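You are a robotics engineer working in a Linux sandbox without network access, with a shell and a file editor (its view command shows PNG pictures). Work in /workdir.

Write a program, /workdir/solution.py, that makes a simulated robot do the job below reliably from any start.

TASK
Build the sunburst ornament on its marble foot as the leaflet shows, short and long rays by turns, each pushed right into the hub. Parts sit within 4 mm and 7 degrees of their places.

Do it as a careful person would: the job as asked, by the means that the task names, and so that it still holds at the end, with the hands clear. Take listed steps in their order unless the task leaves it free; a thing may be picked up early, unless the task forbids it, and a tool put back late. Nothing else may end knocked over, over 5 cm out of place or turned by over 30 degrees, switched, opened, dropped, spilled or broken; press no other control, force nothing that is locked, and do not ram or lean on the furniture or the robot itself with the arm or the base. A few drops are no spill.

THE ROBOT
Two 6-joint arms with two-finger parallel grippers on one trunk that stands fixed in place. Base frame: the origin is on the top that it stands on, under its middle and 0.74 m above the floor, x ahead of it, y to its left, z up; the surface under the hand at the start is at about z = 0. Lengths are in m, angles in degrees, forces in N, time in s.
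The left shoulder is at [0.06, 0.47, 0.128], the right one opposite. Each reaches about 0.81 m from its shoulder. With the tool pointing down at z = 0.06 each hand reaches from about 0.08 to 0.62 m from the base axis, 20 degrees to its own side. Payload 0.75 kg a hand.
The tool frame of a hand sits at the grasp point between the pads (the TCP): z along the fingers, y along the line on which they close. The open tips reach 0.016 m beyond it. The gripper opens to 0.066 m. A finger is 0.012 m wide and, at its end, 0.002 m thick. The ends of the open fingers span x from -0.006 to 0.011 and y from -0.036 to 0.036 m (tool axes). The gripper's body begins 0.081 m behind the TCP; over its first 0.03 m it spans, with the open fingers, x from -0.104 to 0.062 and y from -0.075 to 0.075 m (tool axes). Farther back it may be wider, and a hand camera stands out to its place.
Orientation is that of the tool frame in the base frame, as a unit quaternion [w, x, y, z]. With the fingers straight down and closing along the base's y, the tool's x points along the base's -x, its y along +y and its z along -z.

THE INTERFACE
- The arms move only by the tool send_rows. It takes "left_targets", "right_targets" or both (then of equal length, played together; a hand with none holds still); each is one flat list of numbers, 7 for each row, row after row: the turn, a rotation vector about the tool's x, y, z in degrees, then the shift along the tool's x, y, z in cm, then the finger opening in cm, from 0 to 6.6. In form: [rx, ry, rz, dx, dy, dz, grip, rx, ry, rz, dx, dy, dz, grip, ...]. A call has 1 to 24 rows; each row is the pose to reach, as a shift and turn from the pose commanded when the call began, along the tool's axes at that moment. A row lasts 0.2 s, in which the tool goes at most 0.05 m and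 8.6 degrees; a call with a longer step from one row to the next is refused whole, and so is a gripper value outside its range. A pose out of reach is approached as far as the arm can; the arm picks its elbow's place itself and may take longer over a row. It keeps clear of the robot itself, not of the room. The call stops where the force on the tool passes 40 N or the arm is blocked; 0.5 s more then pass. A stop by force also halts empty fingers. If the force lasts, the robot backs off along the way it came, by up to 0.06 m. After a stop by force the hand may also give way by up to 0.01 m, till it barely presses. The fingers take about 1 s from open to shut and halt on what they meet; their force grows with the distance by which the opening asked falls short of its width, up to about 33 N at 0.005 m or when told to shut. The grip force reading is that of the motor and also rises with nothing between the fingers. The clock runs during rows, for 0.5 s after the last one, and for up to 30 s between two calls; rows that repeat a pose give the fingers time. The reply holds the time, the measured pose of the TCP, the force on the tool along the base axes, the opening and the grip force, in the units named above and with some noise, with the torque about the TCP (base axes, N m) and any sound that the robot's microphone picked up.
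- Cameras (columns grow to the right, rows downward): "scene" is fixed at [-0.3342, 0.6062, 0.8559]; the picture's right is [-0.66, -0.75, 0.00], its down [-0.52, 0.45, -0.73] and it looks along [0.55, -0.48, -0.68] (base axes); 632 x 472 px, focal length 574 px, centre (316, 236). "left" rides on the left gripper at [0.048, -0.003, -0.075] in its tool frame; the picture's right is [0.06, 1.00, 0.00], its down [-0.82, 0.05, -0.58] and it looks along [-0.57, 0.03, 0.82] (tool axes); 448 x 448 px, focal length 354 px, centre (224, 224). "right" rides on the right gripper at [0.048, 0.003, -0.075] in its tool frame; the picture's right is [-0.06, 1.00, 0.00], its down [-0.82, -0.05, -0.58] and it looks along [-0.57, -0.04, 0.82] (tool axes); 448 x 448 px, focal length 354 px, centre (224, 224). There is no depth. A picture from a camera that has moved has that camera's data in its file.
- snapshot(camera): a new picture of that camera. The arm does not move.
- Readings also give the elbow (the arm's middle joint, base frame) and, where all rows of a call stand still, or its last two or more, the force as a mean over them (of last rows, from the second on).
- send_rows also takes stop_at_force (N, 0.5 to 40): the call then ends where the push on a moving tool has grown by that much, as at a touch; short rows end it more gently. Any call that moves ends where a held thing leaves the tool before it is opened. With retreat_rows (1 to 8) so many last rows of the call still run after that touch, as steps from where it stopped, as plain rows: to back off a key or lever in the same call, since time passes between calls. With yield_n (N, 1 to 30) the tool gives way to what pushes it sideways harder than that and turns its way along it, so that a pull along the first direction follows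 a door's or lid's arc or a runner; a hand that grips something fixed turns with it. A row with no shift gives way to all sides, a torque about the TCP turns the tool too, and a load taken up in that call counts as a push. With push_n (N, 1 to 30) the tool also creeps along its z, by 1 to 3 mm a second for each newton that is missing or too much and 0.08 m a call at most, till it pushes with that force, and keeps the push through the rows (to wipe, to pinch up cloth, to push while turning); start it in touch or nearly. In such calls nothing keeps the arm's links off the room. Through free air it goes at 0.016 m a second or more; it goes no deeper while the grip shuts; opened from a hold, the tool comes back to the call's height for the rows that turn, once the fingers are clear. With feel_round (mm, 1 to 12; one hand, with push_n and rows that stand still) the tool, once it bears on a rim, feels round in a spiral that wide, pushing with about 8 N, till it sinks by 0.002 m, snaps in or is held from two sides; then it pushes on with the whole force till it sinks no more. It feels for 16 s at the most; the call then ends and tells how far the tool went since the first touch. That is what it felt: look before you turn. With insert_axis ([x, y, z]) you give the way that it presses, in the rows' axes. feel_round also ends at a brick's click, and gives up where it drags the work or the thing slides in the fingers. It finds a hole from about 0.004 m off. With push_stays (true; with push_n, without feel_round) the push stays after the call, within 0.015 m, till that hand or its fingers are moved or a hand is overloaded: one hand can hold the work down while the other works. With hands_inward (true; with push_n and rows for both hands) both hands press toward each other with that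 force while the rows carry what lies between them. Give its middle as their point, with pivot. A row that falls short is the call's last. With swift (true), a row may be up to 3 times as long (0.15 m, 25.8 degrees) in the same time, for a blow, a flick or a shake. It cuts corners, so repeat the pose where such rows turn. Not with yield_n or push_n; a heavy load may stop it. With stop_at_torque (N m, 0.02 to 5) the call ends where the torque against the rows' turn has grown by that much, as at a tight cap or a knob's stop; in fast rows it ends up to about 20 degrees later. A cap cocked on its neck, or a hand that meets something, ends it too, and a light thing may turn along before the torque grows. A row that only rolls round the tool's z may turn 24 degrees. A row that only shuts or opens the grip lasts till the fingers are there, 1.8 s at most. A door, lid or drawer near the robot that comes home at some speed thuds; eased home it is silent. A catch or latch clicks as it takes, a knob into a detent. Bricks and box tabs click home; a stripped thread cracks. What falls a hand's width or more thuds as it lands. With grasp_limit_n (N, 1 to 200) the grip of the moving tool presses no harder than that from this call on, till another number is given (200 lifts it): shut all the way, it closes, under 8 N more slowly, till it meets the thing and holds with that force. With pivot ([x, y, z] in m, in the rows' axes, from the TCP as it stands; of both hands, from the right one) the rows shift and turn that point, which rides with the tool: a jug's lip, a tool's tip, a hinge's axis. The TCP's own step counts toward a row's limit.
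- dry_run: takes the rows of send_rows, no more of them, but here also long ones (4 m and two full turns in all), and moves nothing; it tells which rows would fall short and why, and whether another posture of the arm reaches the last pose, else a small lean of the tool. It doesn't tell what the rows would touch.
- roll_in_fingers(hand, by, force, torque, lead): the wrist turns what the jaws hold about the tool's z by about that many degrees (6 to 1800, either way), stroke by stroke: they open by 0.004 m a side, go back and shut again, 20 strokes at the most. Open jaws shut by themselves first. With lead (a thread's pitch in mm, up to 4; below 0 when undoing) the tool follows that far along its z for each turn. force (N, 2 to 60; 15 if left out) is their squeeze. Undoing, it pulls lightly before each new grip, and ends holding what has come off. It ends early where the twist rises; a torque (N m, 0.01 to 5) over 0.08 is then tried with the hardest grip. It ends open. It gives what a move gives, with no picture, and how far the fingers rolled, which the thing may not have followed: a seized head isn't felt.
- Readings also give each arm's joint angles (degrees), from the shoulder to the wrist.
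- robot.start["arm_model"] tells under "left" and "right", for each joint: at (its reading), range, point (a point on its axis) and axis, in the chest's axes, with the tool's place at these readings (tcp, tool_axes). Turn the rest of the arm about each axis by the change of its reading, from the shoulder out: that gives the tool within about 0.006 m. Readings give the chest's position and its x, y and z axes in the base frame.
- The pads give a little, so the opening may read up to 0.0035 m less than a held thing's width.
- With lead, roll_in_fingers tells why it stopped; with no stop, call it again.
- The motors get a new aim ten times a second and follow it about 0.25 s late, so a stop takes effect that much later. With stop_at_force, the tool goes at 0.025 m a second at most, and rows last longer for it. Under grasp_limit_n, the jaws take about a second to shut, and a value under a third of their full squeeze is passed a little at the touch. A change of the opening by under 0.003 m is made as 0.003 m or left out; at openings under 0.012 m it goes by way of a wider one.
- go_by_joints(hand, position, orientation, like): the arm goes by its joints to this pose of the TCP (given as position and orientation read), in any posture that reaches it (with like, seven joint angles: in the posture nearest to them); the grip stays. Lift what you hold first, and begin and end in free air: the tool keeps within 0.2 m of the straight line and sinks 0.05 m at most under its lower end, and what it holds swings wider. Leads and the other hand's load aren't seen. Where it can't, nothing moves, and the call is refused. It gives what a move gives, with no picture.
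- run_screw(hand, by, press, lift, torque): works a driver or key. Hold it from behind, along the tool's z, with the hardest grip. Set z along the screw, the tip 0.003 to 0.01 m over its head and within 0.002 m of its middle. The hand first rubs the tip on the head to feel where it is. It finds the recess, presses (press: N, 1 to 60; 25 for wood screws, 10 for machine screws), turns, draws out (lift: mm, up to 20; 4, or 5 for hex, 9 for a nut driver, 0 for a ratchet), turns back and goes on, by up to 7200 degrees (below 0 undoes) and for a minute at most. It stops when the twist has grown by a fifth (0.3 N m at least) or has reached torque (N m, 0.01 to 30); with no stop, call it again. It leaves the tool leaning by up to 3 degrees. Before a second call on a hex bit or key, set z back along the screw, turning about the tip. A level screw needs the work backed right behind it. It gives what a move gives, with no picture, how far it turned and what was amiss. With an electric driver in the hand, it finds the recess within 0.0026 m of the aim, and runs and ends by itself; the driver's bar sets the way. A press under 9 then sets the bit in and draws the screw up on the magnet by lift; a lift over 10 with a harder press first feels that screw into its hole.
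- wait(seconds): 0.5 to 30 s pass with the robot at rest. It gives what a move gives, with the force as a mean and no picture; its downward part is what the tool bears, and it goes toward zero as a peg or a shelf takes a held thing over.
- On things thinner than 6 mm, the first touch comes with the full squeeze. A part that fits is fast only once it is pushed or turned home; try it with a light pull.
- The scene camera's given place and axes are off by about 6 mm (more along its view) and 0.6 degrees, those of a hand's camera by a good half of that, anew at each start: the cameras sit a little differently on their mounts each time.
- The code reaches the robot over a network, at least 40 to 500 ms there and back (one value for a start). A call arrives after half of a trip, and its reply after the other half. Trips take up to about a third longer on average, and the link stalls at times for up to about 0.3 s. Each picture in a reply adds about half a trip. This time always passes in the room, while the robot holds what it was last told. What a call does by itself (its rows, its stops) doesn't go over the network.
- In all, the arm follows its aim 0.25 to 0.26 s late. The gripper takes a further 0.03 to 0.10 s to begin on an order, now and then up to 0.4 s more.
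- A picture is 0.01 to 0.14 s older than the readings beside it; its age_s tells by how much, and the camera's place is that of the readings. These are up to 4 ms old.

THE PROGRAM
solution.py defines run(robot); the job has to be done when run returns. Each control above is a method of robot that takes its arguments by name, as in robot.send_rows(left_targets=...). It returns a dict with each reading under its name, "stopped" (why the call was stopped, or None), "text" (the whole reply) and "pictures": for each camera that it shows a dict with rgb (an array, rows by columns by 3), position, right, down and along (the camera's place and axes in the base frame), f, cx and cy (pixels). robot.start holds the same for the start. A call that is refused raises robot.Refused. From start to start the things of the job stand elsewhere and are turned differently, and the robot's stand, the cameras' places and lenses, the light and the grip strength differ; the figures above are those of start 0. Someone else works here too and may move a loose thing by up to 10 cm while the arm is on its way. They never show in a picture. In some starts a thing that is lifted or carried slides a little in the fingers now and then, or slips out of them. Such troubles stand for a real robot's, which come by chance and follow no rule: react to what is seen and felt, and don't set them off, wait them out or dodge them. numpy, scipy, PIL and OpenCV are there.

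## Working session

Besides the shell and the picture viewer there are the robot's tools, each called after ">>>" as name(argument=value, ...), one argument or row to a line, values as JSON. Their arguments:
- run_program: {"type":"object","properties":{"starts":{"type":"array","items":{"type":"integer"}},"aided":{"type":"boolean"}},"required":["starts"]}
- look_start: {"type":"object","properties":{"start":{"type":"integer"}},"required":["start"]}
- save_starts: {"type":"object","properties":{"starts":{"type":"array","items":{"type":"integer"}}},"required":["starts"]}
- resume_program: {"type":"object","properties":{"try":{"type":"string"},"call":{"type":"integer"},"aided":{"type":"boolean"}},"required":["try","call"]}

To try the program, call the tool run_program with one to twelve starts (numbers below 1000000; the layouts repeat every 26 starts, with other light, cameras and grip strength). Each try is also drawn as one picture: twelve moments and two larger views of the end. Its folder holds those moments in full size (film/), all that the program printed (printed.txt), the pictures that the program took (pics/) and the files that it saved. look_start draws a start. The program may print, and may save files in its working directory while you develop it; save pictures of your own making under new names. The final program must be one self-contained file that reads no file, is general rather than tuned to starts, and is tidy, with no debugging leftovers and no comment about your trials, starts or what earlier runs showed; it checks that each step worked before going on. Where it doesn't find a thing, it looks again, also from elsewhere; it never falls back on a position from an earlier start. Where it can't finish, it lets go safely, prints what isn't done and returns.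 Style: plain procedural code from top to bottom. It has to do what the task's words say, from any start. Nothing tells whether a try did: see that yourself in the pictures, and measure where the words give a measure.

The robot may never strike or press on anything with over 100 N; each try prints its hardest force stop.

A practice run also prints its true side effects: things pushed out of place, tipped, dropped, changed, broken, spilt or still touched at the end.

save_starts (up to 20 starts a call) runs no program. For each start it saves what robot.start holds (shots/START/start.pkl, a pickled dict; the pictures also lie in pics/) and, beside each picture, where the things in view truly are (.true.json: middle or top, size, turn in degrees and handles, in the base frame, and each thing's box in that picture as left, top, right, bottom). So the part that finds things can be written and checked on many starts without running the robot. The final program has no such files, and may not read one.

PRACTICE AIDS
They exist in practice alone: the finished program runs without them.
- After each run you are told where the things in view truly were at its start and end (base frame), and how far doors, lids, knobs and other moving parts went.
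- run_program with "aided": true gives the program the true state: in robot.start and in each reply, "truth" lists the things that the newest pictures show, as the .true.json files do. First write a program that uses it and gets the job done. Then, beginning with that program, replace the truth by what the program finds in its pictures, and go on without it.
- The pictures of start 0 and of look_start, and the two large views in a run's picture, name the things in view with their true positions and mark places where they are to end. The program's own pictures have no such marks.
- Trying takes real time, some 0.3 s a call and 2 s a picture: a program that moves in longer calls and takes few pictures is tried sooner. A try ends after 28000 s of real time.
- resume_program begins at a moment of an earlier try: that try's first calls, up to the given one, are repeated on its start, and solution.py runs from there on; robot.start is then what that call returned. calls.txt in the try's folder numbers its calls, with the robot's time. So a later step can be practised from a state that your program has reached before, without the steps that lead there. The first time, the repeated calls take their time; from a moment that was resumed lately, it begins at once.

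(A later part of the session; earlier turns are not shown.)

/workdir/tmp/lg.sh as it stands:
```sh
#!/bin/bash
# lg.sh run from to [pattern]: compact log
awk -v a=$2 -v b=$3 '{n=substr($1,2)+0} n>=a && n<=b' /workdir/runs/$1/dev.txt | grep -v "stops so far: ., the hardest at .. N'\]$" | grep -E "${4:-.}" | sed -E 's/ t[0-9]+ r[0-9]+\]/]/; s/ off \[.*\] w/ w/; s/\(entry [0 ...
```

```bash
cd /workdir && W=210 tmp/lg.sh 040_start100 60 700 | grep -v -E "^\[[0-9]*\] (pic|mouth|creep|seen|grip)|CHECKP" | head -70
```

```text
[76] FITTED large bead 0 [ 0.41 -0.18 0.55] True hub [-0.03 0.04 62.5 ] rot [ 0.32 -0.05 -0.06]
[76] ROOM ['small bead'] 18 False 305s
[76] RAKE small bead
[76] PICK long ray 0 left skew 0
[80] go approach left [-72. 43. 67. -76. 57. 100.] cost 7.8 best 7.8 of 47
[90] in hand pad [ 3.45 -1.9 101.02] lean -69 roll 1 w 11.5
[90] INSERT long ray 0 left
[90] TROUBLE Failed('the left arm finds no way there') lost set()
[90] STOW long ray 0
[90] INSERT long ray 0 left
[92] go engage left [-75. 45. 58. -74. 56. 94.] cost 2.5 best 2.5 of 3
[94] go move_to_view right [ 27. 10. 146. 55. 86. -43.] cost 4.0 best 4.0 of 19
[110] ROOM ['small bead'] 18 False 331s
[110] RAKE small bead
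[110] PICK long ray 2 right skew 0
[114] go approach right [ 60. -27. 136. 28. 86. -125.] cost 9.1 best 9.1 of 245
[120] in hand pad [ 0.27 -0.62 99.18] lean -29 roll 0 w 11.5
[120] PASS long ray 2 right
[125] go hold_out right [ 59. -4. 128. 110. 32. -92.] cost 9.8 best 9.8 of 35
[129] go approach left [-48. 9. 105. -65. 65. 68.] cost 9.1 best 9.1 of 131
[138] in hand pad [-0.1 -0.16 50.27] lean -88 roll -0 w 4.4
[138] PASS long ray 2 left
[140] go hold_out left [-53. 17. 100. -81. 33. 69.] cost 8.6 best 8.6 of 47
[144] go approach right [ 37. 11. 84. 43. 77. -25.] cost 9.0 best 9.0 of 770
[156] in hand pad [-0.07 -0.18 95.49] lean -20 roll 0 w 11.5
[156] INSERT long ray 2 right
[156] TROUBLE Failed('the right arm finds no way there') lost set()
[156] STOW long ray 2
[156] PUTDOWN long ray 2 right
[159] go put_down right [-16. 25. 103. 40. 91. 80.] cost 2.3 best 2.3 of 243
[162] SEARCH long ray 2
[166] go move_to_view right [ 20. 18. 69. 13. 113. 59.] cost 0.8 best 0.8 of 137
[167] ROOM ['small bead'] 18 False 198s
[167] RAKE small bead
[167] PICK long ray 1 right skew 0
[172] go approach right [ 60. -13. 128. 33. 87. -127.] cost 9.3 best 9.3 of 307
[179] in hand pad [ 0.26 -1.24 98.25] lean -39 roll -0 w 11.5
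[179] PASS long ray 1 right
[181] go hold_out right [ 57. 9. 104. 82. 38. -152.] cost 9.9 best 9.9 of 31
[185] go approach left [-36. 14. 91. -52. 86. -82.] cost 9.0 best 9.0 of 163
[194] in hand pad [ 3.67 1.41 49.98] lean 100 roll 0 w 4.1
[194] PASS long ray 1 left
[198] go hold_out left [-53. 31. 87. -93. 54. -99.] cost 8.7 best 8.7 of 32
[202] go approach right [33. -1. 98. 41. 77. 5.] cost 8.8 best 8.8 of 1051
[211] in hand pad [ -0.09 0.08 100.75] lean -10 roll -0 w 11.5
[211] INSERT long ray 1 right
[211] TROUBLE Failed('the right arm finds no way there') lost set()
[211] STOW long ray 1
[211] PUTDOWN long ray 1 right
[213] go put_down right [ 16. 1. 143. 76. 60. 4.] cost 2.7 best 2.7 of 229
[216] SEARCH long ray 1
[221] go move_to_view right [ 31. 10. 87. 34. 106. 38.] cost 0.8 best 0.8 of 148
[222] ROOM ['small bead'] 18 False 187s
[222] RAKE small bead
[222] PICK long ray 0 right skew 0
[226] go approach right [ 61. -22. 134. 38. 67. -96.] cost 9.3 best 9.3 of 399
[233] in hand pad [-0.56 -1.4 99.44] lean -40 roll 1 w 11.5
[233] PASS long ray 0 right
[235] go hold_out right [ 43. -9. 135. 96. 29. -15.] cost 9.9 best 9.9 of 35
[240] go approach left [-56. 19. 86. -46. 48. 29.] cost 9.1 best 9.1 of 85
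[248] in hand pad [-2.5 1.35 50.76] lean -110 roll -0 w 4.4
[248] PASS long ray 0 left
[251] go hold_out left [-66. 41. 56. 7. 31. -16.] cost 8.7 best 8.7 of 43
[255] go approach right [ 15. 5. 100. 46. 81. 25.] cost 8.8 best 8.8 of 889
[263] in hand pad [ 0.21 -0.03 99.65] lean -20 roll 0 w 11.5
[263] INSERT long ray 0 right
[263] TROUBLE Failed('the right arm finds no way there') lost set()
[263] STOW long ray 0
[263] INSERT long ray 0 right
[266] go engage right [ 74. -16. 123. 21. 75. -97.] cost 2.6 best 2.6 of 9
```

```bash
cd /workdir; cat build.sh; wc -l src/*.py; cat src/p3_motion.py
```

```text
#!/bin/bash
# build.sh [final | extra.py]
cd /workdir
cat src/p*.py > solution.py
if [ "$1" != final ]; then cat src/dev.py $1 >> solution.py; fi
python3 -m py_compile solution.py && wc -l solution.py
   165 src/dev.py
   404 src/p1_shapes.py
   713 src/p2_vision.py
   385 src/p3_motion.py
   788 src/p4_task.py
  2455 total


# ---------------------------------------------------------------- planning

JOINT_WEIGHTS = np.array([1.2, 1.2, 1.0, 0.6, 0.7, 0.45])
LINK_BALLS = [(k, balls_along(start, end, radius)) for k, start, end, radius in LINKS]
LINK_BALLS[0] = (1, LINK_BALLS[0][1][4:])
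FAR = 0.04
MAY_STAND = {"leaflet": solid(corners([0.29, -0.1, 0], [0.7, 0.8, 0.28])),  # kept clear till these are found
             **{name: solid(corners([-0.1, -0.4, 0], [0.5, 0.4, 0.14])) for name in ("foot", *BLOCKS)}}


def load_of(hand):
    return next(iter(borne_by(hand)), None)


def obstacles(hand, leave_out=(), other_arm=True):
    """The bodies that this arm has to keep off."""
    held = [hand] if other_arm else HANDS
    names = [name for name in found_things() if name not in leave_out and parents[name] not in held
             and not (name in lost and kind_of(name) in PARTS)]
    unknown = [body for name, body in MAY_STAND.items() if name not in poses]
    return FIXTURES + unknown + thing_bodies(names) + (arm_bodies(OTHER[hand]) if other_arm else [])


def gaps(centres, radii, bodies):
    """For each set of balls, its least distance from the bodies, FAR at most."""
    points, sizes = np.ascontiguousarray(centres.reshape(-1, 3).T), np.tile(radii, len(centres))
    least, squares = np.full(len(sizes), FAR), (points ** 2).sum(0)
    for planes, centre, extent in bodies:
        near = np.flatnonzero(squares - 2 * centre @ points < (extent + FAR + radii.max()) ** 2 - centre @ centre)
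        least[near] = np.minimum(least[near], (planes[:, :3] @ points[:, near] + planes[:, 3:]).max(0) - sizes[near])
    return least.reshape(len(centres), len(radii)).min(1)


def clearance(hand, q, bodies, opening, load=None):
    """How far the arm, at each of these postures, keeps from the bodies and from itself."""
    frames = link_poses(poses[hand + " base"], q)
    balls = hand_balls(opening)
    if load:
        part = BALLS[kind_of(load)]
        balls = np.vstack([balls, np.column_stack([carry(poses[load], part[:, :3]), part[:, 3]])])
    parts = [(6, balls)] + LINK_BALLS
    centres = np.concatenate([carry(frames[k], rows[:, :3]) for k, rows in parts], 1)
    least = gaps(centres, np.concatenate([rows[:, 3] for _, rows in parts]), bodies)
    outer = balls[(balls[:, 2] > -0.135) & (balls[:, 3] > 0.01)]
    for k, start, end, radius in LINKS[:2]:
        centres = carry(inverse(frames[k]) @ frames[6], outer[:, :3])
        least = np.minimum(least, 4 * gaps(centres, outer[:, 3], [rod(start, 0.85 * np.array(end), radius - 0.003)]))
    return least


def slack(hand, q):
    """How far the nearest joint is from its end."""
    read = q - arms[hand].error
    return np.minimum(read - JOINT_LOW[hand], JOINT_HIGH[hand] - read).min(-1)


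def postures(hand, tools):
    return joint_angles(poses[hand + " base"], tools)


def slide(tools, way, distances):
    """Each tool pose shifted along its way by each of the distances."""
    return shift(np.asarray(way)[..., None, :] * np.asarray(distances)[:, None]) @ tools[..., None, :, :]


def gap_costs(gap):
    return np.where(gap > 0.8 * MM, 6 * np.exp(-np.abs(gap) / 0.005) + 8 * np.exp(-np.abs(gap) / 0.0013), np.inf)


def stroke_costs(hand, strokes, bodies, opening, costs=0.0, within=np.inf):
    """Adds to the costs of rows of postures as they near obstacles, joint ends, or a straight wrist or elbow.

    Rows that are unfit, or can't come within so much of the cheapest, cost infinitely much.
    """
    room = slack(hand, strokes).min(1)
    smooth = np.abs(np.diff(strokes, axis=1)).max((1, 2), initial=0) < 0.8
    costs = costs + np.exp((np.radians([58, 17]) - strokes[..., [2, 4]].min(1)) / (7 * DEG)).sum(1)
    costs += sum(3.0 * (travel(strokes, posture) < 0.25).any(1) for posture in arms[hand].dead_ends)
    costs = np.where((room > 0) & smooth, costs + 4 * np.exp(-np.abs(room) / 0.04), np.inf)
    order, totals = np.argsort(costs)[:np.isfinite(costs).sum()], np.full(len(strokes), np.inf)
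    for first in range(0, len(order), 200):
        batch = order[first:first + 200]
        if costs[batch[0]] > totals.min() + within:
            break
        batch = batch[clearance(hand, strokes[batch, 2], bodies, opening) > 0]
        gap = clearance(hand, strokes[batch].reshape(-1, 6), bodies, opening)
        totals[batch] = costs[batch] + gap_costs(gap.reshape(len(batch), strokes.shape[1]).min(1))
    return totals


def travel(first, second):
    return np.linalg.norm((first - second) * JOINT_WEIGHTS, axis=-1)


def route(hand, goal):
    """Postures that lead from the present one to the goal through free air, or None."""
    bodies, opening, load = obstacles(hand), arms[hand].opening, load_of(hand)
    ends = np.array([joints(hand), goal])
    end_gaps = clearance(hand, ends, bodies, opening, load)

    def free(q):
        from_ends = travel(q[:, None], ends)
        needed = np.minimum((end_gaps - 0.002 - 0.25 * np.abs(end_gaps) + 0.03 * from_ends).min(1), 0.02)
        return clearance(hand, q, bodies, opening, load) > needed

    def passable(first, second):
        return free(np.linspace(first, second, 3 + int(travel(first, second) / 0.03))).all()

    if passable(*ends):
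        return ends[1:]
    tools = tool_at(hand, ends)
    ways = [np.broadcast_to(Z, (2, 3)), -tools[:, :3, 2], unit(Z + X - tools[:, :3, 2])]
    nodes = np.vstack([postures(hand, slide(tools, way, [0.04, 0.08, 0.14])).reshape(-1, 6) for way in ways])
    nodes = np.vstack([nodes[slack(hand, nodes) > 0], HOME[hand]])
    mixes = rng.random((250, 1))
    drawn = mixes * rng.choice(nodes, 250) + (1 - mixes) * rng.choice(nodes, 250)
    drawn += rng.normal(size=(250, 6)) * rng.uniform(0.03, 0.3, (250, 1)) / JOINT_WEIGHTS
    nodes = np.vstack([nodes, drawn[slack(hand, drawn) > 0]])
    nodes = np.vstack([ends, nodes[free(nodes)][:90]])
    lengths = travel(nodes[:, None], nodes) + 0.15
    for _ in range(200):
        reached, before = dijkstra(lengths, indices=0, return_predecessors=True)
        if np.isinf(reached[1]):
            return None
        path = [1]
        while path[0]:
            path.insert(0, before[path[0]])
        blocked = [(a, b) for a, b in zip(path, path[1:]) if not passable(nodes[a], nodes[b])]
        if not blocked:
            return nodes[path[1:]]
        for a, b in blocked:
            lengths[a, b] = lengths[b, a] = 0
    return None


def way_up(hand):
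    """Postures that lift the hand above everything on the bench, leaning it as the reach demands."""
    tool = where(hand)
    rise = max(0.33 - tool[2, 3], 0.01) * (Z - 0.1 * X)
    axis = unit(np.cross(tool[:3, 3] - SHOULDER[hand][:3, 3], Z))
    shares = np.linspace(0.25, 1, 4)[:, None]
    leans = np.arange(0, 60, 5)[:, None, None] * DEG * shares * axis
    tools = from_twist(np.concatenate([leans, 0 * leans], -1).reshape(-1, 6)).reshape(-1, 4, 4, 4) @ tool
    tools[..., :3, 3] = tool[:3, 3] + shares * rise
    paths = postures(hand, tools)
    return paths[np.argmax(np.isfinite(paths).all((1, 2)) & (slack(hand, paths[:, -1]) > 0))]


def looking_from(hand, eyes, target, up):
    """Tool poses whose camera is at the eyes, sees the target and has `up` toward the picture's top."""
    cameras = aimed(eyes, target - eyes, np.cross(target - eyes, up)) @ turn(0, -8 * DEG)
    return cameras @ inverse(poses[hand + " camera"])


HOME = {hand: joint_angles(SHOULDER[hand], shift([0.27, 0.42 * SIDE[hand], 0.34]) @ turn(1, np.pi)) for hand in HANDS}


# ---------------------------------------------------------------- moving
# An arm's goal is the posture that it should read; its aim is what it is told, so that it gets there
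# against friction and weight.

TRAIL = np.array([[-0.14, -3.85, -0.88, -0.2, -0.2, -0.17],  # of falling angles; the shoulder's per metre of reach
                  [0.14, -0.3, 0, 0.2, 0.2, 0.17]]) * DEG  # of rising angles
clock = SimpleNamespace(now=0.0, limit=np.inf)  # in the robot's seconds; the job is given up at the limit


def hear(reply):
    """Takes the readings from a reply; the tool's pose refines the coarser joint angles."""
    clock.now = reply["t"]
    for hand, arm in arms.items():
        q = np.radians(reply[hand + "_joint angles"])[[0, 1, 3, 4, 5, 6]]
        q[[0, 3, 5]] *= -SIDE[hand]
        pose = shift(reply[hand + "_position"])
        pose[:3, :3] = Rotation.from_quat(np.roll(reply[hand + "_orientation"], -1)).as_matrix()
        trust = 0.0006 / np.array([0.0008] * 3 + [0.00012] * 3)
        rows = trust[:, None] * joint_twists(SHOULDER[hand], q)
        misfit = trust * to_twist(inverse(link_poses(SHOULDER[hand], q)[6]) @ pose)
        arm.read = q + np.linalg.solve(rows.T @ rows + np.eye(6), rows.T @ misfit)
        arm.opening = max(reply[hand + "_gripper_width"], 0)
        arm.angles = reply[hand + "_joint angles"]


def begin(robot):
    hear(robot.start)
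    clock.limit = clock.now + 2400
    for hand, arm in arms.items():
        arm.aim = arm.goal = arm.read
        arm.grip, arm.rising, arm.trim = WIDE_OPEN, np.ones(6, int), np.zeros((2, 6))
        forget_errors(hand)
    doubt_arms()


def time_is_up():
    return clock.now > clock.limit


def reset_aim(robot, hand):
    """Aims the arm at its present pose: rows count from its aim, which is unknown at first and after a stop."""
    arm = arms[hand]
    arm.aim = arm.goal = arm.read
    tool = link_poses(SHOULDER[hand], arm.read)[6]
    orientation = np.roll(Rotation.from_matrix(tool[:3, :3]).as_quat(), 1)
    with suppress(robot.Refused):
        hear(robot.go_by_joints(hand=hand, position=tool[:3, 3].tolist(), orientation=orientation.tolist(),
                                like=list(arm.angles)))


def trailing(hand, q):
    """How far the joints stay behind their aim on their present ways."""
    arm, frames = arms[hand], link_poses(SHOULDER[hand], q)
    reach = np.linalg.norm(((frames[4] + frames[6]) / 2 - SHOULDER[hand])[:2, 3])
    return (TRAIL * [1, reach, 1, 1, 1, 1] + arm.trim)[arm.rising, range(6)]


def small_steps(hand, start, path, pace):
    """Fills in postures along a path, so that no row is longer than the pace allows.

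    A stretched arm goes more slowly, for its friction then reads as a large force.
    """
    steps = []
    for first, second in zip([start, *path], path):
        between = np.linspace(first, second, 21)
        tools = link_poses(SHOULDER[hand], between)[6]
        twists = to_twist(inverse(tools[:-1]) @ tools[1:])
        sizes = (np.linalg.norm(twists.reshape(-1, 2, 3), axis=2) / [7 * DEG, 0.04]).max(1)
        sizes /= np.minimum(pace, np.maximum((between[1:, 2] / DEG - 35) / 65, 0.2))
        rows = np.append(0, np.cumsum(sizes + 1e-9))
        shares = np.interp(np.linspace(0, rows[-1], 2 + int(rows[-1]))[1:], rows, np.linspace(0, 1, 21))
        steps += list(first + np.outer(shares, second - first))
    return np.array(steps)


def as_rows(hand, aims):
    tools = link_poses(SHOULDER[hand], np.vstack([arms[hand].aim, aims]))[6]
    twists = to_twist(inverse(tools[0]) @ tools[1:]) * np.repeat([1 / DEG, 100], 3)
    for before, twist in zip(twists, twists[1:]):
        if np.linalg.norm(twist[:3] - before[:3]) > 180:
            twist[:3] -= 360 * unit(twist[:3])
    return {hand + "_targets": np.column_stack([twists, np.full(len(aims), 100 * arms[hand].grip)]).ravel().tolist()}


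def allowed(robot, hand, path):
    """Asks the robot whether it can follow these postures."""
    steps = small_steps(hand, arms[hand].goal, path - arms[hand].error, 1)
    steps = steps[np.unique(np.linspace(0, len(steps) - 1, 24).round().astype(int))]
    try:
        return "fall short" not in robot.dry_run(**as_rows(hand, steps))["text"]
    except robot.Refused:
        return False


def send(robot, hand, aims):
    arm = arms[hand]
    try:
        reply = robot.send_rows(**as_rows(hand, aims))
    except robot.Refused as refusal:
        reset_aim(robot, hand)
        raise Failed(f"the {hand} arm's move was refused: {refusal}") from refusal
    hear(reply)
    arm.aim = aims[-1]
    if reply["stopped"] or "out of reach" in reply["text"]:
        arm.dead_ends.append(joints(hand))
        reset_aim(robot, hand)
        raise Failed(f"the {hand} arm stopped: {reply['stopped'] or 'out of reach'}")


def follow(robot, hand, path, pace=1.0):
    """Sends the arm through these postures and lets it settle."""
    if not np.isfinite(path).all():
        raise Failed(f"the {hand} arm doesn't reach that far")
    arm, aims = arms[hand], []
    for goal in small_steps(hand, arm.goal, path - arm.error, pace):
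        arm.rising = np.where(np.abs(goal - arm.goal) > 0.02 * DEG, goal > arm.goal, arm.rising)
        arm.goal = goal
        aims.append(goal + trailing(hand, goal))
    aims = small_steps(hand, arm.aim, aims + aims[-1:], 1.15)
    for part in np.array_split(aims, 1 + (len(aims) - 1) // 24):
        send(robot, hand, part)


def move_straight(robot, hand, offset, pace=0.4):
    """Shifts the tool from its goal along a straight line, as far as the joints allow."""
    tool, length = tool_at(hand, arms[hand].goal + arms[hand].error), np.linalg.norm(offset)
    path = postures(hand, slide(tool, unit(offset), np.linspace(0, length, 2 + int(length / 0.008))[1:]))
    within = np.logical_and.accumulate(slack(hand, path) > -0.3 * DEG)
    if within.any():
        follow(robot, hand, path[within], pace)


def set_grip(robot, hand, opening):
    arms[hand].grip = min(opening, WIDE_OPEN)
    send(robot, hand, np.tile(arms[hand].aim, (3, 1)))


def take_route(robot, hand, path):
    follow(robot, hand, np.repeat(path, 2, axis=0)[:-1])


def at_home(hand):
    return travel(joints(hand), HOME[hand]) < 0.1


def park(robot, hand):
    if not at_home(hand):
        path = route(hand, HOME[hand])
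        if path is None:
            raise Failed(f"the {hand} arm finds no way back")
        take_route(robot, hand, path)


def go(robot, hand, strokes, costs, opening=None):
    """Moves to the start of the cheapest stroke that can be reached, and tells which that is.

    Empty fingers take the given opening: before the move if it is narrower, else after it.
    """
    other, tried = OTHER[hand], []
    if opening and opening < arms[hand].grip:
        set_grip(robot, hand, opening)
    for k in np.argsort(costs)[:np.isfinite(costs).sum()]:
        if any(travel(strokes[k, 0], earlier) < 0.25 for earlier in tried):
            continue
        tried.append(strokes[k, 0])
        crowded = len(tried) > 2 or clearance(hand, strokes[k], arm_bodies(other), WIDE_OPEN).min() < 0.015
        if crowded and not load_of(other):
            park(robot, other)
        path = route(hand, strokes[k, 0])
        if path is not None and allowed(robot, hand, np.vstack([path, strokes[k]])):
            take_route(robot, hand, path)
            if opening and opening > arms[hand].grip:
                set_grip(robot, hand, opening)
            return k
        if len(tried) == 8:
            break
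    arms[hand].dead_ends += tried
    raise Failed(f"the {hand} arm finds no way there")


def snapshot(robot, hand):
    return picture_from(hand, robot.snapshot(camera=hand)["pictures"][hand])


def move_to_view(robot, hand, points, far, liking, leave_out=(), keep_off=()):
    """Brings a camera to where it sees the points from about this far, if it can before the bare bench.

    liking gives a cost for each direction from the points to the camera.
    """
    middle, count = points.mean(0), 3000
    ways = unit(rng.normal(size=(count, 3)))
    ways[:, 2] = np.abs(ways[:, 2])
    distances = far * rng.uniform(0.85, 1.4, count)
    eyes = middle + distances[:, None] * ways
    q = postures(hand, looking_from(hand, eyes, middle, rng.normal(size=(count, 3))))
    costs = liking(ways) + 3 * np.abs(distances / far - 1) + 0.4 * travel(q, joints(hand))
    costs[~(slack(hand, q) > 2 * DEG)] = np.inf
    costs[np.argsort(costs)[150:]] = np.inf
    opening = None if load_of(hand) else WIDE_OPEN
    chosen = np.flatnonzero(np.isfinite(costs))
    gap = clearance(hand, q[chosen], obstacles(hand) + list(keep_off), opening or arms[hand].opening, load_of(hand))
    costs[chosen] += np.where(gap > 0.015, np.exp(-np.abs(gap) / 0.015), np.inf)
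    bodies = in_the_way(hand, leave_out)
    for k in np.flatnonzero(np.isfinite(costs)):
        costs[k] += 6 * hidden(eyes[k], points, bodies, 3 * MM).mean()
        costs[k] += hidden(eyes[k], points + 0.5 * unit(points - eyes[k]), bodies, 5 * MM).mean()
    go(robot, hand, q[:, None], costs, opening)


def creep_up(robot, hand, tool, way, point, within):
    """Comes to a tool pose along a way, till a point (tool axes) is on that line.

    On the last stretch every joint turns as it will when the tool goes on, so that its friction is
    taken up. What is still missing then trims the aims, and the stretch is repeated.
    """
    arm = arms[hand]
    goal, before = postures(hand, slide(tool, way, [0, -0.008]))
    if not slack(hand, goal) > -0.3 * DEG:
        raise Failed(f"the {hand} arm doesn't reach that far")
    before = goal - np.sign(goal - before) * np.maximum(np.abs(goal - before), 0.35 * DEG)
    for _ in range(4):
        follow(robot, hand, np.linspace(before, goal, 4)[[0, 0, 1, 2, 3]], 0.3)
        arm.trim[arm.rising, range(6)] += 0.55 * np.clip(goal - joints(hand), -0.5 * DEG, 0.5 * DEG)
        miss = (carry(tool, point[None]) - carry(where(hand), point[None]))[0]
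        if np.linalg.norm(miss - way * (miss @ way)) < within and abs(miss @ way) < within + MM:
            break
```

```bash
cd /workdir; cat src/p4_task.py | head -420
```

```text
# ---------------------------------------------------------------- looking over the bench

BENCH = np.array([[x, y, 0] for x in np.arange(-0.1, 0.51, 0.025) for y in np.arange(-0.55, 0.56, 0.025)])


def from_direction(way, weight):
    return lambda ways: weight * np.linalg.norm(ways - unit(np.array(way, float)), axis=1)


def look(robot, hands, focus):
    """Takes a picture with each of these hands, and tells which things any of them showed."""
    return take_in([snapshot(robot, hand) for hand in hands], [each for name in focus for each in bearers(name)])


def survey(robot):
    """Finds the things on the bench from above, and with that the errors of both arms."""
    for hand in HANDS:
        reset_aim(robot, hand)
        with suppress(Failed):
            follow(robot, hand, way_up(hand))
    views = [("left", (0.15, 0.22, 0), (0.1, 0.1, 1), 0.42), ("left", (0.14, 0.05, 0), (0.5, 0.5, 1), 0.4),
             ("left", (0.36, 0.3, 0.05), (-0.35, -0.35, 1), 0.55), ("left", (0.08, 0.18, 0), (0.7, 0, 1), 0.4),
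             ("right", (0.15, -0.22, 0), (0.1, -0.1, 1), 0.42), ("right", (0.14, 0, 0), (0.5, -0.5, 1), 0.4),
             ("right", (0.2, -0.1, 0), (-0.1, -0.7, 1), 0.35)]
    pictures = []
    for hand, target, way, far in views:
        with suppress(Failed):
            park(robot, OTHER[hand])
            move_to_view(robot, hand, np.array([target], float), far, from_direction(way, 6), THINGS)
            pictures.append(snapshot(robot, hand))
            take_in(pictures[-1:])
    calibrate(pictures)


def search(robot, name):
    """Looks for a thing from one place after another, first near where it was last."""
    last = where(name)[:3, 3] * [1, 1, 0] if name in poses else (0.4 * X + 0.3 * Y if name == "leaflet" else 0.15 * X)
    hope = np.exp(-np.linalg.norm(BENCH - last, axis=1) / 0.1)
    near = np.linalg.norm(BENCH[:, None] - BENCH, axis=2) < 0.08
    for _ in range(2 if time_is_up() else 14):
        spots = near[(near @ hope).argmax()]
        points = BENCH[spots & (hope > 0.3 * hope[spots].max())]
        hope[spots] *= 0.3
        way, far = ((-0.35, -0.35, 1), 0.55) if name == "leaflet" else (Z + 0.3 * rng.normal(size=3), 0.32)
        for hand in sorted(HANDS, key=lambda each: 0.3 * bool(load_of(each)) - SIDE[each] * points[:, 1].mean()):
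            with suppress(Failed):
                park(robot, OTHER[hand])
                move_to_view(robot, hand, points, far, from_direction(way, 3))
                picture = snapshot(robot, hand)
                take_in([picture])
                hope[tints_at(picture, unexplained(picture, name), BENCH) != UNSEEN] *= 0.25
                break
        if not missing(name):
            return
    raise Failed(f"the {kind_of(name)} is nowhere to be seen")


def find(robot, name):
    """Searches for a thing, or for what bears it, if that is missing."""
    if name not in poses and name in SLOTS:
        name = SLOTS[name].bearer
    for each in reversed(bearers(name)):
        if missing(each):
            search(robot, each)


def lose(name):
    hand_over(name, None)
    lost.add(name)


def drop(name):
    lose(name)
    upset.update({name} & BEADS.keys())


def confirm(robot, name):
    """Makes sure from nearby that a thing is where it is believed; else it, or what bears it, is lost."""
    root = bearers(name)[-1]
    for _ in range(3):
        if missing(name):
            break
        middle = middle_of(name)[None]
        for hand in sorted(HANDS, key=lambda each: bool(load_of(each)) - SIDE[each] * middle[0, 1]):
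            with suppress(Failed):
                move_to_view(robot, hand, middle, 0.22, from_direction(Z + 0.6 * rng.normal(size=3), 2), [name])
                break
        seen = look(robot, [hand], [name])
        if name in seen:
            return
    else:
        if parents[name] not in HANDS:
            lose(name if root in seen else root)
    raise Failed(f"the {kind_of(name)} is not where it was")


# ---------------------------------------------------------------- choosing grips

PASSING_COST = 3.5  # of passing a part to the other hand
AWKWARD = 9  # a grip that costs more is worth some trouble to avoid


def symmetries(kind, step=12):
    """The turns after which a part is as good as before."""
    spins = turn(2, np.arange(0, 360, 180 if kind == "hub" else step) * DEG)
    return np.concatenate([spins, spins @ turn(0, np.pi)]) if kind in BEADS else spins


def grips_from(rows, frames, width):
    """Tool poses for gripping something this wide, each in all the frames, and their costs.

    A row gives x and z of the pads in the frame, how far out on the fingers that is, roll, lean and cost.
    """
    x, z, out, roll, lean, costs = np.array(rows, float).T
    tools = (shift(np.outer(x, X) * MM + np.outer(z, Z) * MM) @ turn(0, roll * DEG) @ turn(1, lean * DEG + np.pi)
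             @ shift(-PAD_X * X - np.outer(out, Z) * MM))
    return SimpleNamespace(tools=(frames @ tools[:, None]).reshape(-1, 4, 4), costs=np.repeat(costs, len(frames)),
                           opening=min(width + 0.016, WIDE_OPEN), skew=0)


def grip_rows(kind):
    """The ways to hold a part; the deep grips hold best."""
    if kind in BEADS:
        return [(0, 0, out, roll, lean, cost + (lean / 80) ** 2 + abs(roll) / 10)
                for out, cost in ((4, 0), (9, 0.7), (12.5, 2.5)) for lean in range(-90, 91, 6) for roll in (-12, 0, 12)]
    if kind == "hub":
        spots = (0, 10), (0, 22), (0, 30), (-14, 26), (14, 26), (-25, 15), (25, 15)
        return [(x, z, 9, 0, lean, (lean / 110) ** 2 + (z - 10) / 12 + abs(x) / 7)
                for x, z in spots for lean in range(-90, 91, 5)]
    top = RAY_LENGTH[kind] / MM
    by_head = [(0, top - below, out, 0, lean, cost + min(((lean + 15) / 55) ** 2, 1.5))
               for below, out, cost in ((16, 2, 0), (14, 8, 0.8), (10, 8, 2), (15, 12.5, 2.5))
               for lean in range(-120, 121, 10)]
    return by_head + [(0, z, 6, 0, side * lean, 1.5) for z in ((37,) if top < 100 else (50, 68))
                      for lean in range(70 if z < 40 else 60, 121, 10) for side in (-1, 1)]


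def grips_on(kind):
    return grips_from(grip_rows(kind), symmetries(kind), width_of(kind))


def skewed(grips, skew):
    """The same grips turned about the part's z: the fingers open fully, and turn the part as they shut."""
    return SimpleNamespace(tools=turn(2, skew) @ grips.tools, costs=grips.costs + abs(skew) / (7 * DEG),
                           opening=WIDE_OPEN, skew=skew)


def backed_off(tools, distances):
    return slide(tools, -tools[..., :3, 2], distances)


def fitting_strokes(hand, name, seat, tools):
    """Strokes that fit a part held at these tool poses (part axes) and leave it, and their costs."""
    tools, axis = place_of(seat) @ tools, place_of(seat)[:3, 2]
    strokes = postures(hand, np.concatenate([slide(tools, axis, [seat.depth + 0.02, seat.depth / 2, -0.003]),
                                             backed_off(tools, [0.035])], 1))
    return strokes, stroke_costs(hand, strokes, obstacles(hand, [name], False), width_of(seat.kind) + 0.02)


def grips_for(hand, name, seat):
    """The grips on a part, with what it costs to fit it so or else to pass it on."""
    grips, count = grips_on(seat.kind), len(symmetries(seat.kind))
    fitting = fitting_strokes(hand, name, seat, grips.tools)[1].reshape(-1, count).min(1)
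    leaves_room = np.array(grip_rows(seat.kind))[:, 2] > 3
    passing = np.where(leaves_room, PASSING_COST + 3 * (fitting.min() < np.inf), np.inf)
    grips.costs += np.repeat(np.minimum(fitting, passing), count)
    return grips


def way_out(name):
    """The shift that frees a part from what bears it."""
    if parents[name] in (None, *HANDS):
        return 0.015 * Z * (parents[name] is None)
    return 0.028 * where(name)[:3, 2]


def plan_grip(hand, name, grips, way):
    """Strokes that take a part with each grip and then shift it this way, and their costs."""
    there = where(name) @ grips.tools
    strokes = postures(hand, np.concatenate([backed_off(there, [0.04, 0.018, 0]), slide(there, way, [1])], 1))
    bodies = obstacles(hand, [], parents[name] == OTHER[hand])
    costs = stroke_costs(hand, strokes, bodies, grips.opening, grips.costs, 2.5)
    return SimpleNamespace(hand=hand, name=name, grips=grips, strokes=strokes, costs=costs,
                           best=costs.min(initial=np.inf))


def best_plan(names, grips):
    """The easiest way to take one of these parts, given each hand's grips."""
    return min((plan_grip(hand, name, grips[hand], way_out(name)) for name in names for hand in HANDS),
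               key=lambda plan: plan.best)


# ---------------------------------------------------------------- taking parts

def gripping(hand):
    return arms[hand].grip == 0 and arms[hand].opening > 1.5 * MM


def check_grip(hand):
    if not gripping(hand):
        raise Failed(f"the {kind_of(load_of(hand))} has slipped out")


def let_go(robot, hand):
    """Opens the fingers as widely as there is room, so that they drag nothing along, and backs off."""
    stroke, bodies = postures(hand, backed_off(where(hand), [0, 0.02])), obstacles(hand)
    set_grip(robot, hand, max(arms[hand].opening + np.array([0.012, 0.018, 0.024, 0.03]), key=lambda opening: min(
        clearance(hand, stroke, bodies, opening).min(), 0.005) + 0.05 * opening))
    move_straight(robot, hand, -0.04 * where(hand)[:3, 2])


def approach(robot, hand, name, grips, way):
    """Brings the open fingers to one of the grips on a thing, watching it."""
    plan, confirmed = plan_grip(hand, name, grips, way), False
    for _ in range(4):
        nearness = np.nan_to_num(0.2 * travel(plan.strokes[:, 0], joints(hand)))
        k = go(robot, hand, plan.strokes, plan.costs + nearness, grips.opening)
        before = where(name)
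        seen = name in look(robot, [hand], [name]) or confirmed and not missing(name)
        if not seen:
            confirm(robot, name)
            confirmed = True
        plan, change = plan_grip(hand, name, grips, way), to_twist(inverse(before) @ where(name))
        if seen and np.isfinite(plan.costs[k]) and np.linalg.norm(change * np.repeat([0.04, 1], 3)) < 0.008:
            break
    else:
        raise Failed(f"the {kind_of(name)} can't be approached")
    for _ in range(2):
        tool = where(name) @ grips.tools[k]
        creep_up(robot, hand, tool, tool[:3, 2], PAD, 1.3 * MM)
        look(robot, [hand], [name])
        if missing(name) or np.linalg.norm((where(name) @ grips.tools[k] - tool)[:3, 3]) < 1.5 * MM:
            break


def close_on(robot, hand, name, grips, way):
    """Brings the open fingers round a part and shuts them."""
    approach(robot, hand, name, grips, way)
    set_grip(robot, hand, 0)
    if missing(name) or not gripping(hand) or arms[hand].opening > grips.opening - 0.013:
        set_grip(robot, hand, grips.opening)
        move_straight(robot, hand, -0.04 * where(hand)[:3, 2])
        confirm(robot, name)
        raise Failed(f"the fingers missed the {kind_of(name)}")


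def take_over(hand, name):
    hand_over(name, hand)
    doubt_more(name, spread(1.5, 1.5, 1, 0.3))
    unsettle(name)


def pick(robot, hand, name, grips):
    """Takes a part out of its holder or off the bench."""
    close_on(robot, hand, name, grips, way_out(name))
    way, bearer = way_out(name), parents[name]
    poses[name] = poses[name] @ turn(2, grips.skew)
    take_over(hand, name)
    if grips.skew:
        displace(bearer, poses[bearer] @ turn(2, 0.8 * grips.skew))
    elif bearer:
        unsettle(bearer, 0.3)
    move_straight(robot, hand, way + 0.005 * unit(way), 0.2)
    check_grip(hand)
    look(robot, [hand], [name])
    # A part that has slid down between the fingers may still be in its slot.
    for slot in berths(name):
        offset = offset_from(slot, name)[0]
        if np.linalg.norm(offset[:2]) < 0.01 and offset[2] < slot.depth + 0.008:
            move_straight(robot, hand, (slot.depth + 0.012 - offset[2]) * unit(way), 0.2)


def hold_out(robot, giver, name, grips):
    """Brings a held part to where the other hand can take it, and rules out grips that meet these fingers."""
    taker, tools = OTHER[giver], poses[name] @ grips.tools
    bodies = hand_bodies(np.eye(4), arms[giver].opening) + hand_bodies(shift(-0.02 * Z), arms[giver].opening + 0.014)
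    balls = np.vstack([hand_balls(grips.opening), hand_balls(arms[giver].opening)])
    grips.costs += gap_costs(gaps(carry(tools, balls[:, :3]), balls[:, 3], bodies) - 2 * MM)
    count = 60000
    choice = rng.choice(np.argsort(grips.costs)[:60], count)
    parts = shift(rng.uniform([0.18, -0.15, 0.12], [0.34, 0.15, 0.3], (count, 3)))
    parts[:, :3, :3] = Rotation.from_quat(rng.normal(size=(count, 4))).as_matrix()
    giving = postures(giver, backed_off(parts @ inverse(poses[name]), [0, 0.04]))
    taking = postures(taker, backed_off(parts @ inverse(poses[name]) @ tools[choice], [0.04, 0]))
    room = np.minimum(slack(giver, giving), slack(taker, taking)).min(1)
    costs = grips.costs[choice] + 0.4 * travel(giving[:, 0], joints(giver)) + 0.4 * travel(taking[:, 0], HOME[taker])
    costs = np.where(room > 10 * DEG, costs + 5 * parts[:, 2, 3], np.inf)
    costs[np.argsort(costs)[60:]] = np.inf
    around = {hand: obstacles(hand, [name], False) for hand in HANDS}
    for k in np.flatnonzero(np.isfinite(costs)):
        gap = min(clearance(giver, giving[k], around[giver], grips.opening, name).min(),
                  clearance(taker, taking[k], around[taker], grips.opening).min(),
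                  clearance(taker, taking[k], arm_bodies(giver, giving[k, 0])[:len(LINKS)], grips.opening).min())
        costs[k] += gap_costs(gap - 0.012)
    go(robot, giver, giving, costs)


def pass_on(robot, giver, name, seat):
    """Passes a part to the other hand in mid-air."""
    taker = OTHER[giver]
    grips = grips_for(taker, name, seat)
    hold_out(robot, giver, name, grips)
    check_grip(giver)
    unsettle(name, 0.3)
    look(robot, [giver], [name])
    close_on(robot, taker, name, grips, 0 * Z)
    take_over(taker, name)
    let_go(robot, giver)
    check_grip(taker)
    look(robot, [giver, taker], [name])


def put_down(robot, hand, name):
    """Lays a held part on a free spot of the bench."""
    count, balls = 20000, BALLS[kind_of(name)]
    parts = shift(rng.uniform([0.15, -0.35, 0], [0.4, 0.35, 0], (count, 3)))
    parts[:, :3, :3] = Rotation.from_quat(rng.normal(size=(count, 4))).as_matrix()
    parts[:, 2, 3] = 2 * MM - (carry(parts, balls[:, :3])[..., 2] - balls[:, 3]).min(1)
    tools, centres = parts @ inverse(poses[name]), carry(parts, balls[:, :3])
    strokes = postures(hand, np.concatenate([slide(tools, Z, [0.03, 0]), backed_off(tools, [0.04])], 1))
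    around = obstacles(hand, [], False)
    costs = 100 * centres[..., 2].mean(1) + 100 * (FAR - gaps(centres, balls[:, 3], around[1:]))
    costs += 8 * (1 - np.abs(parts[:, 2, 2])) * (name in BEADS)
    k = go(robot, hand, strokes, stroke_costs(hand, strokes, around, arms[hand].opening + 0.014, costs, 1))
    follow(robot, hand, strokes[k, 1:2], 0.3)
    drop(name)
    let_go(robot, hand)
    find(robot, name)


# ---------------------------------------------------------------- making room

def displace(holder, pose):
    """Notes that a holder has slid over the bench to about this pose."""
    origins.setdefault(holder, poses[holder])
    flat = shift(pose[:3, 3] * [1, 1, 0]) @ turn(2, np.arctan2(pose[1, 0], pose[0, 0]))
    note(holder, None, flat, spread(0.02, 7, 6, 0.05))


def angle_between(first, second):
    return np.arctan2(np.cross(first, second)[2], first @ second)


def keyed_slides(offset, yaws):
    """Grips and moves (own axes) that slide the hub holder: held by the hub or its pin, it takes any yaw."""
    if parents["hub"] == "hub holder":
        grips = grips_from(grip_rows("hub"), poses["hub"] @ symmetries("hub"), width_of("hub"))
    else:
        rows = [(0, 33, 12, 0, lean, (lean / 60) ** 2) for lean in range(-60, 61, 10)]
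        grips = grips_from(rows, turn(2, np.arange(4) * np.pi / 2), 8 * MM)
    return [(grips, shift(offset) @ turn(2, yaw)) for yaw in yaws]


def free_slides(offset):
    """The same for the ray holder: it swivels about a long ray like a trailer, or arcs before two fingertips.

    The ray is taken just above its hole, for a pull from higher than half the holder's width tips that over.
    """
    far, slides = np.linalg.norm(offset), []
    rows = [(0, 33, 9, 0, lean, -1) for lean in range(-80, 81, 5) if abs(lean) > 40]
    for slot in (slot for slot in SLOTS.values() if slot.kind == "long ray" and occupant(slot)):
        hitch = slot.pose[:3, 3] * [1, 1, 0]
        bearing, fading = angle_between(hitch, offset), far * np.linalg.norm(hitch) / (0.08 ** 2 + hitch @ hitch)
        yaw = bearing - 2 * np.arctan(np.tan(bearing / 2) * np.exp(-fading))
        if far < 0.14 or abs(bearing) < np.pi / 2:
            grips = grips_from(rows, slot.pose @ symmetries(slot.kind), width_of(slot.kind))
            slides.append((grips, shift(offset + hitch) @ turn(2, yaw) @ shift(-hitch)))
    rows = [(0, 0, 17, 0, lean, ((abs(lean) - 35) / 30) ** 2 - 2) for lean in range(-80, 81, 5)]
    for side in turn(2, np.arange(4) * np.pi / 2):
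        yaw = 2 * angle_between(-side[:3, 0], offset)
        if abs(yaw) < min(far / 0.3, 0.4):
            out = np.abs(side[:3, 0]) @ BLOCKS["ray holder"][1] + 8 * MM
            grips = grips_from(rows, side @ shift([out, 0, 0.012]) @ turn(2, np.array([0, np.pi])), WIDE_OPEN)
            slides.append((grips, shift(offset) @ turn(2, yaw)))
    return slides


def slides_of(holder, offset, yaws):
    """The grips that slide a holder by about this offset (own axes) past everything, each with its end pose."""
    slides = keyed_slides(offset, yaws) if holder == "hub holder" else free_slides(offset)
    return [(grips, where(holder) @ move) for grips, move in slides
            if abs(to_twist(move)[2]) < 0.7 and way_is_clear(holder, where(holder) @ move)]


def stages_to(holder, end, count):
    change = to_twist(inverse(where(holder)) @ end)
    return where(holder) @ from_twist(np.outer(np.linspace(0, 1, count + 1)[1:], change))


def way_is_clear(holder, end):
    balls, bodies = BALLS[holder], obstacles("left", [holder, *borne_by(holder)], False)
    room = gaps(carry(stages_to(holder, end, 8), balls[:, :3]), balls[:, 3], bodies[1:])
    return room.min() > 0 and room[-1] > 5 * MM


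def plan_drag(holder, grips, end):
    """The easiest way to slide a holder to this pose with one of these grips."""
    plans, tools = [], stages_to(holder, end, 3) @ grips.tools[:, None]
    for hand in HANDS:
        strokes = postures(hand, np.concatenate([tools, backed_off(tools[:, -1], [0.04])], 1))
        costs = stroke_costs(hand, strokes, obstacles(hand, [holder, *borne_by(holder)], False), grips.opening)
        plans.append(plan_grip(hand, holder, SimpleNamespace(**vars(grips) | {"costs": grips.costs + costs}), 0 * Z))
    plan = min(plans, key=lambda each: each.best)
    plan.end = end
    return plan


def plan_room(names, grips, least):
    """The drag that best frees all these parts, if it and the hardest grip after it cost less than the least."""
    best = None
    for holder in BLOCKS:
        if missing(holder) or np.linalg.norm(middle_of(holder) - middle_of(names[0])) > 0.3:
            continue
        start = poses[holder]
        for far, way in product(np.arange(0.04, 0.3, 0.04), turn(2, np.arange(0, 360, 20) * DEG)[:, :3, 1]):
            for handles, end in slides_of(holder, far * way, np.radians([0, -20, 20])):
                effort = 2 + far / 0.08 + abs(angle_between(start[:3, 0], end[:3, 0])) / 0.3
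                effort += abs(way[0]) * far / 0.06 * (holder == "ray holder")
```

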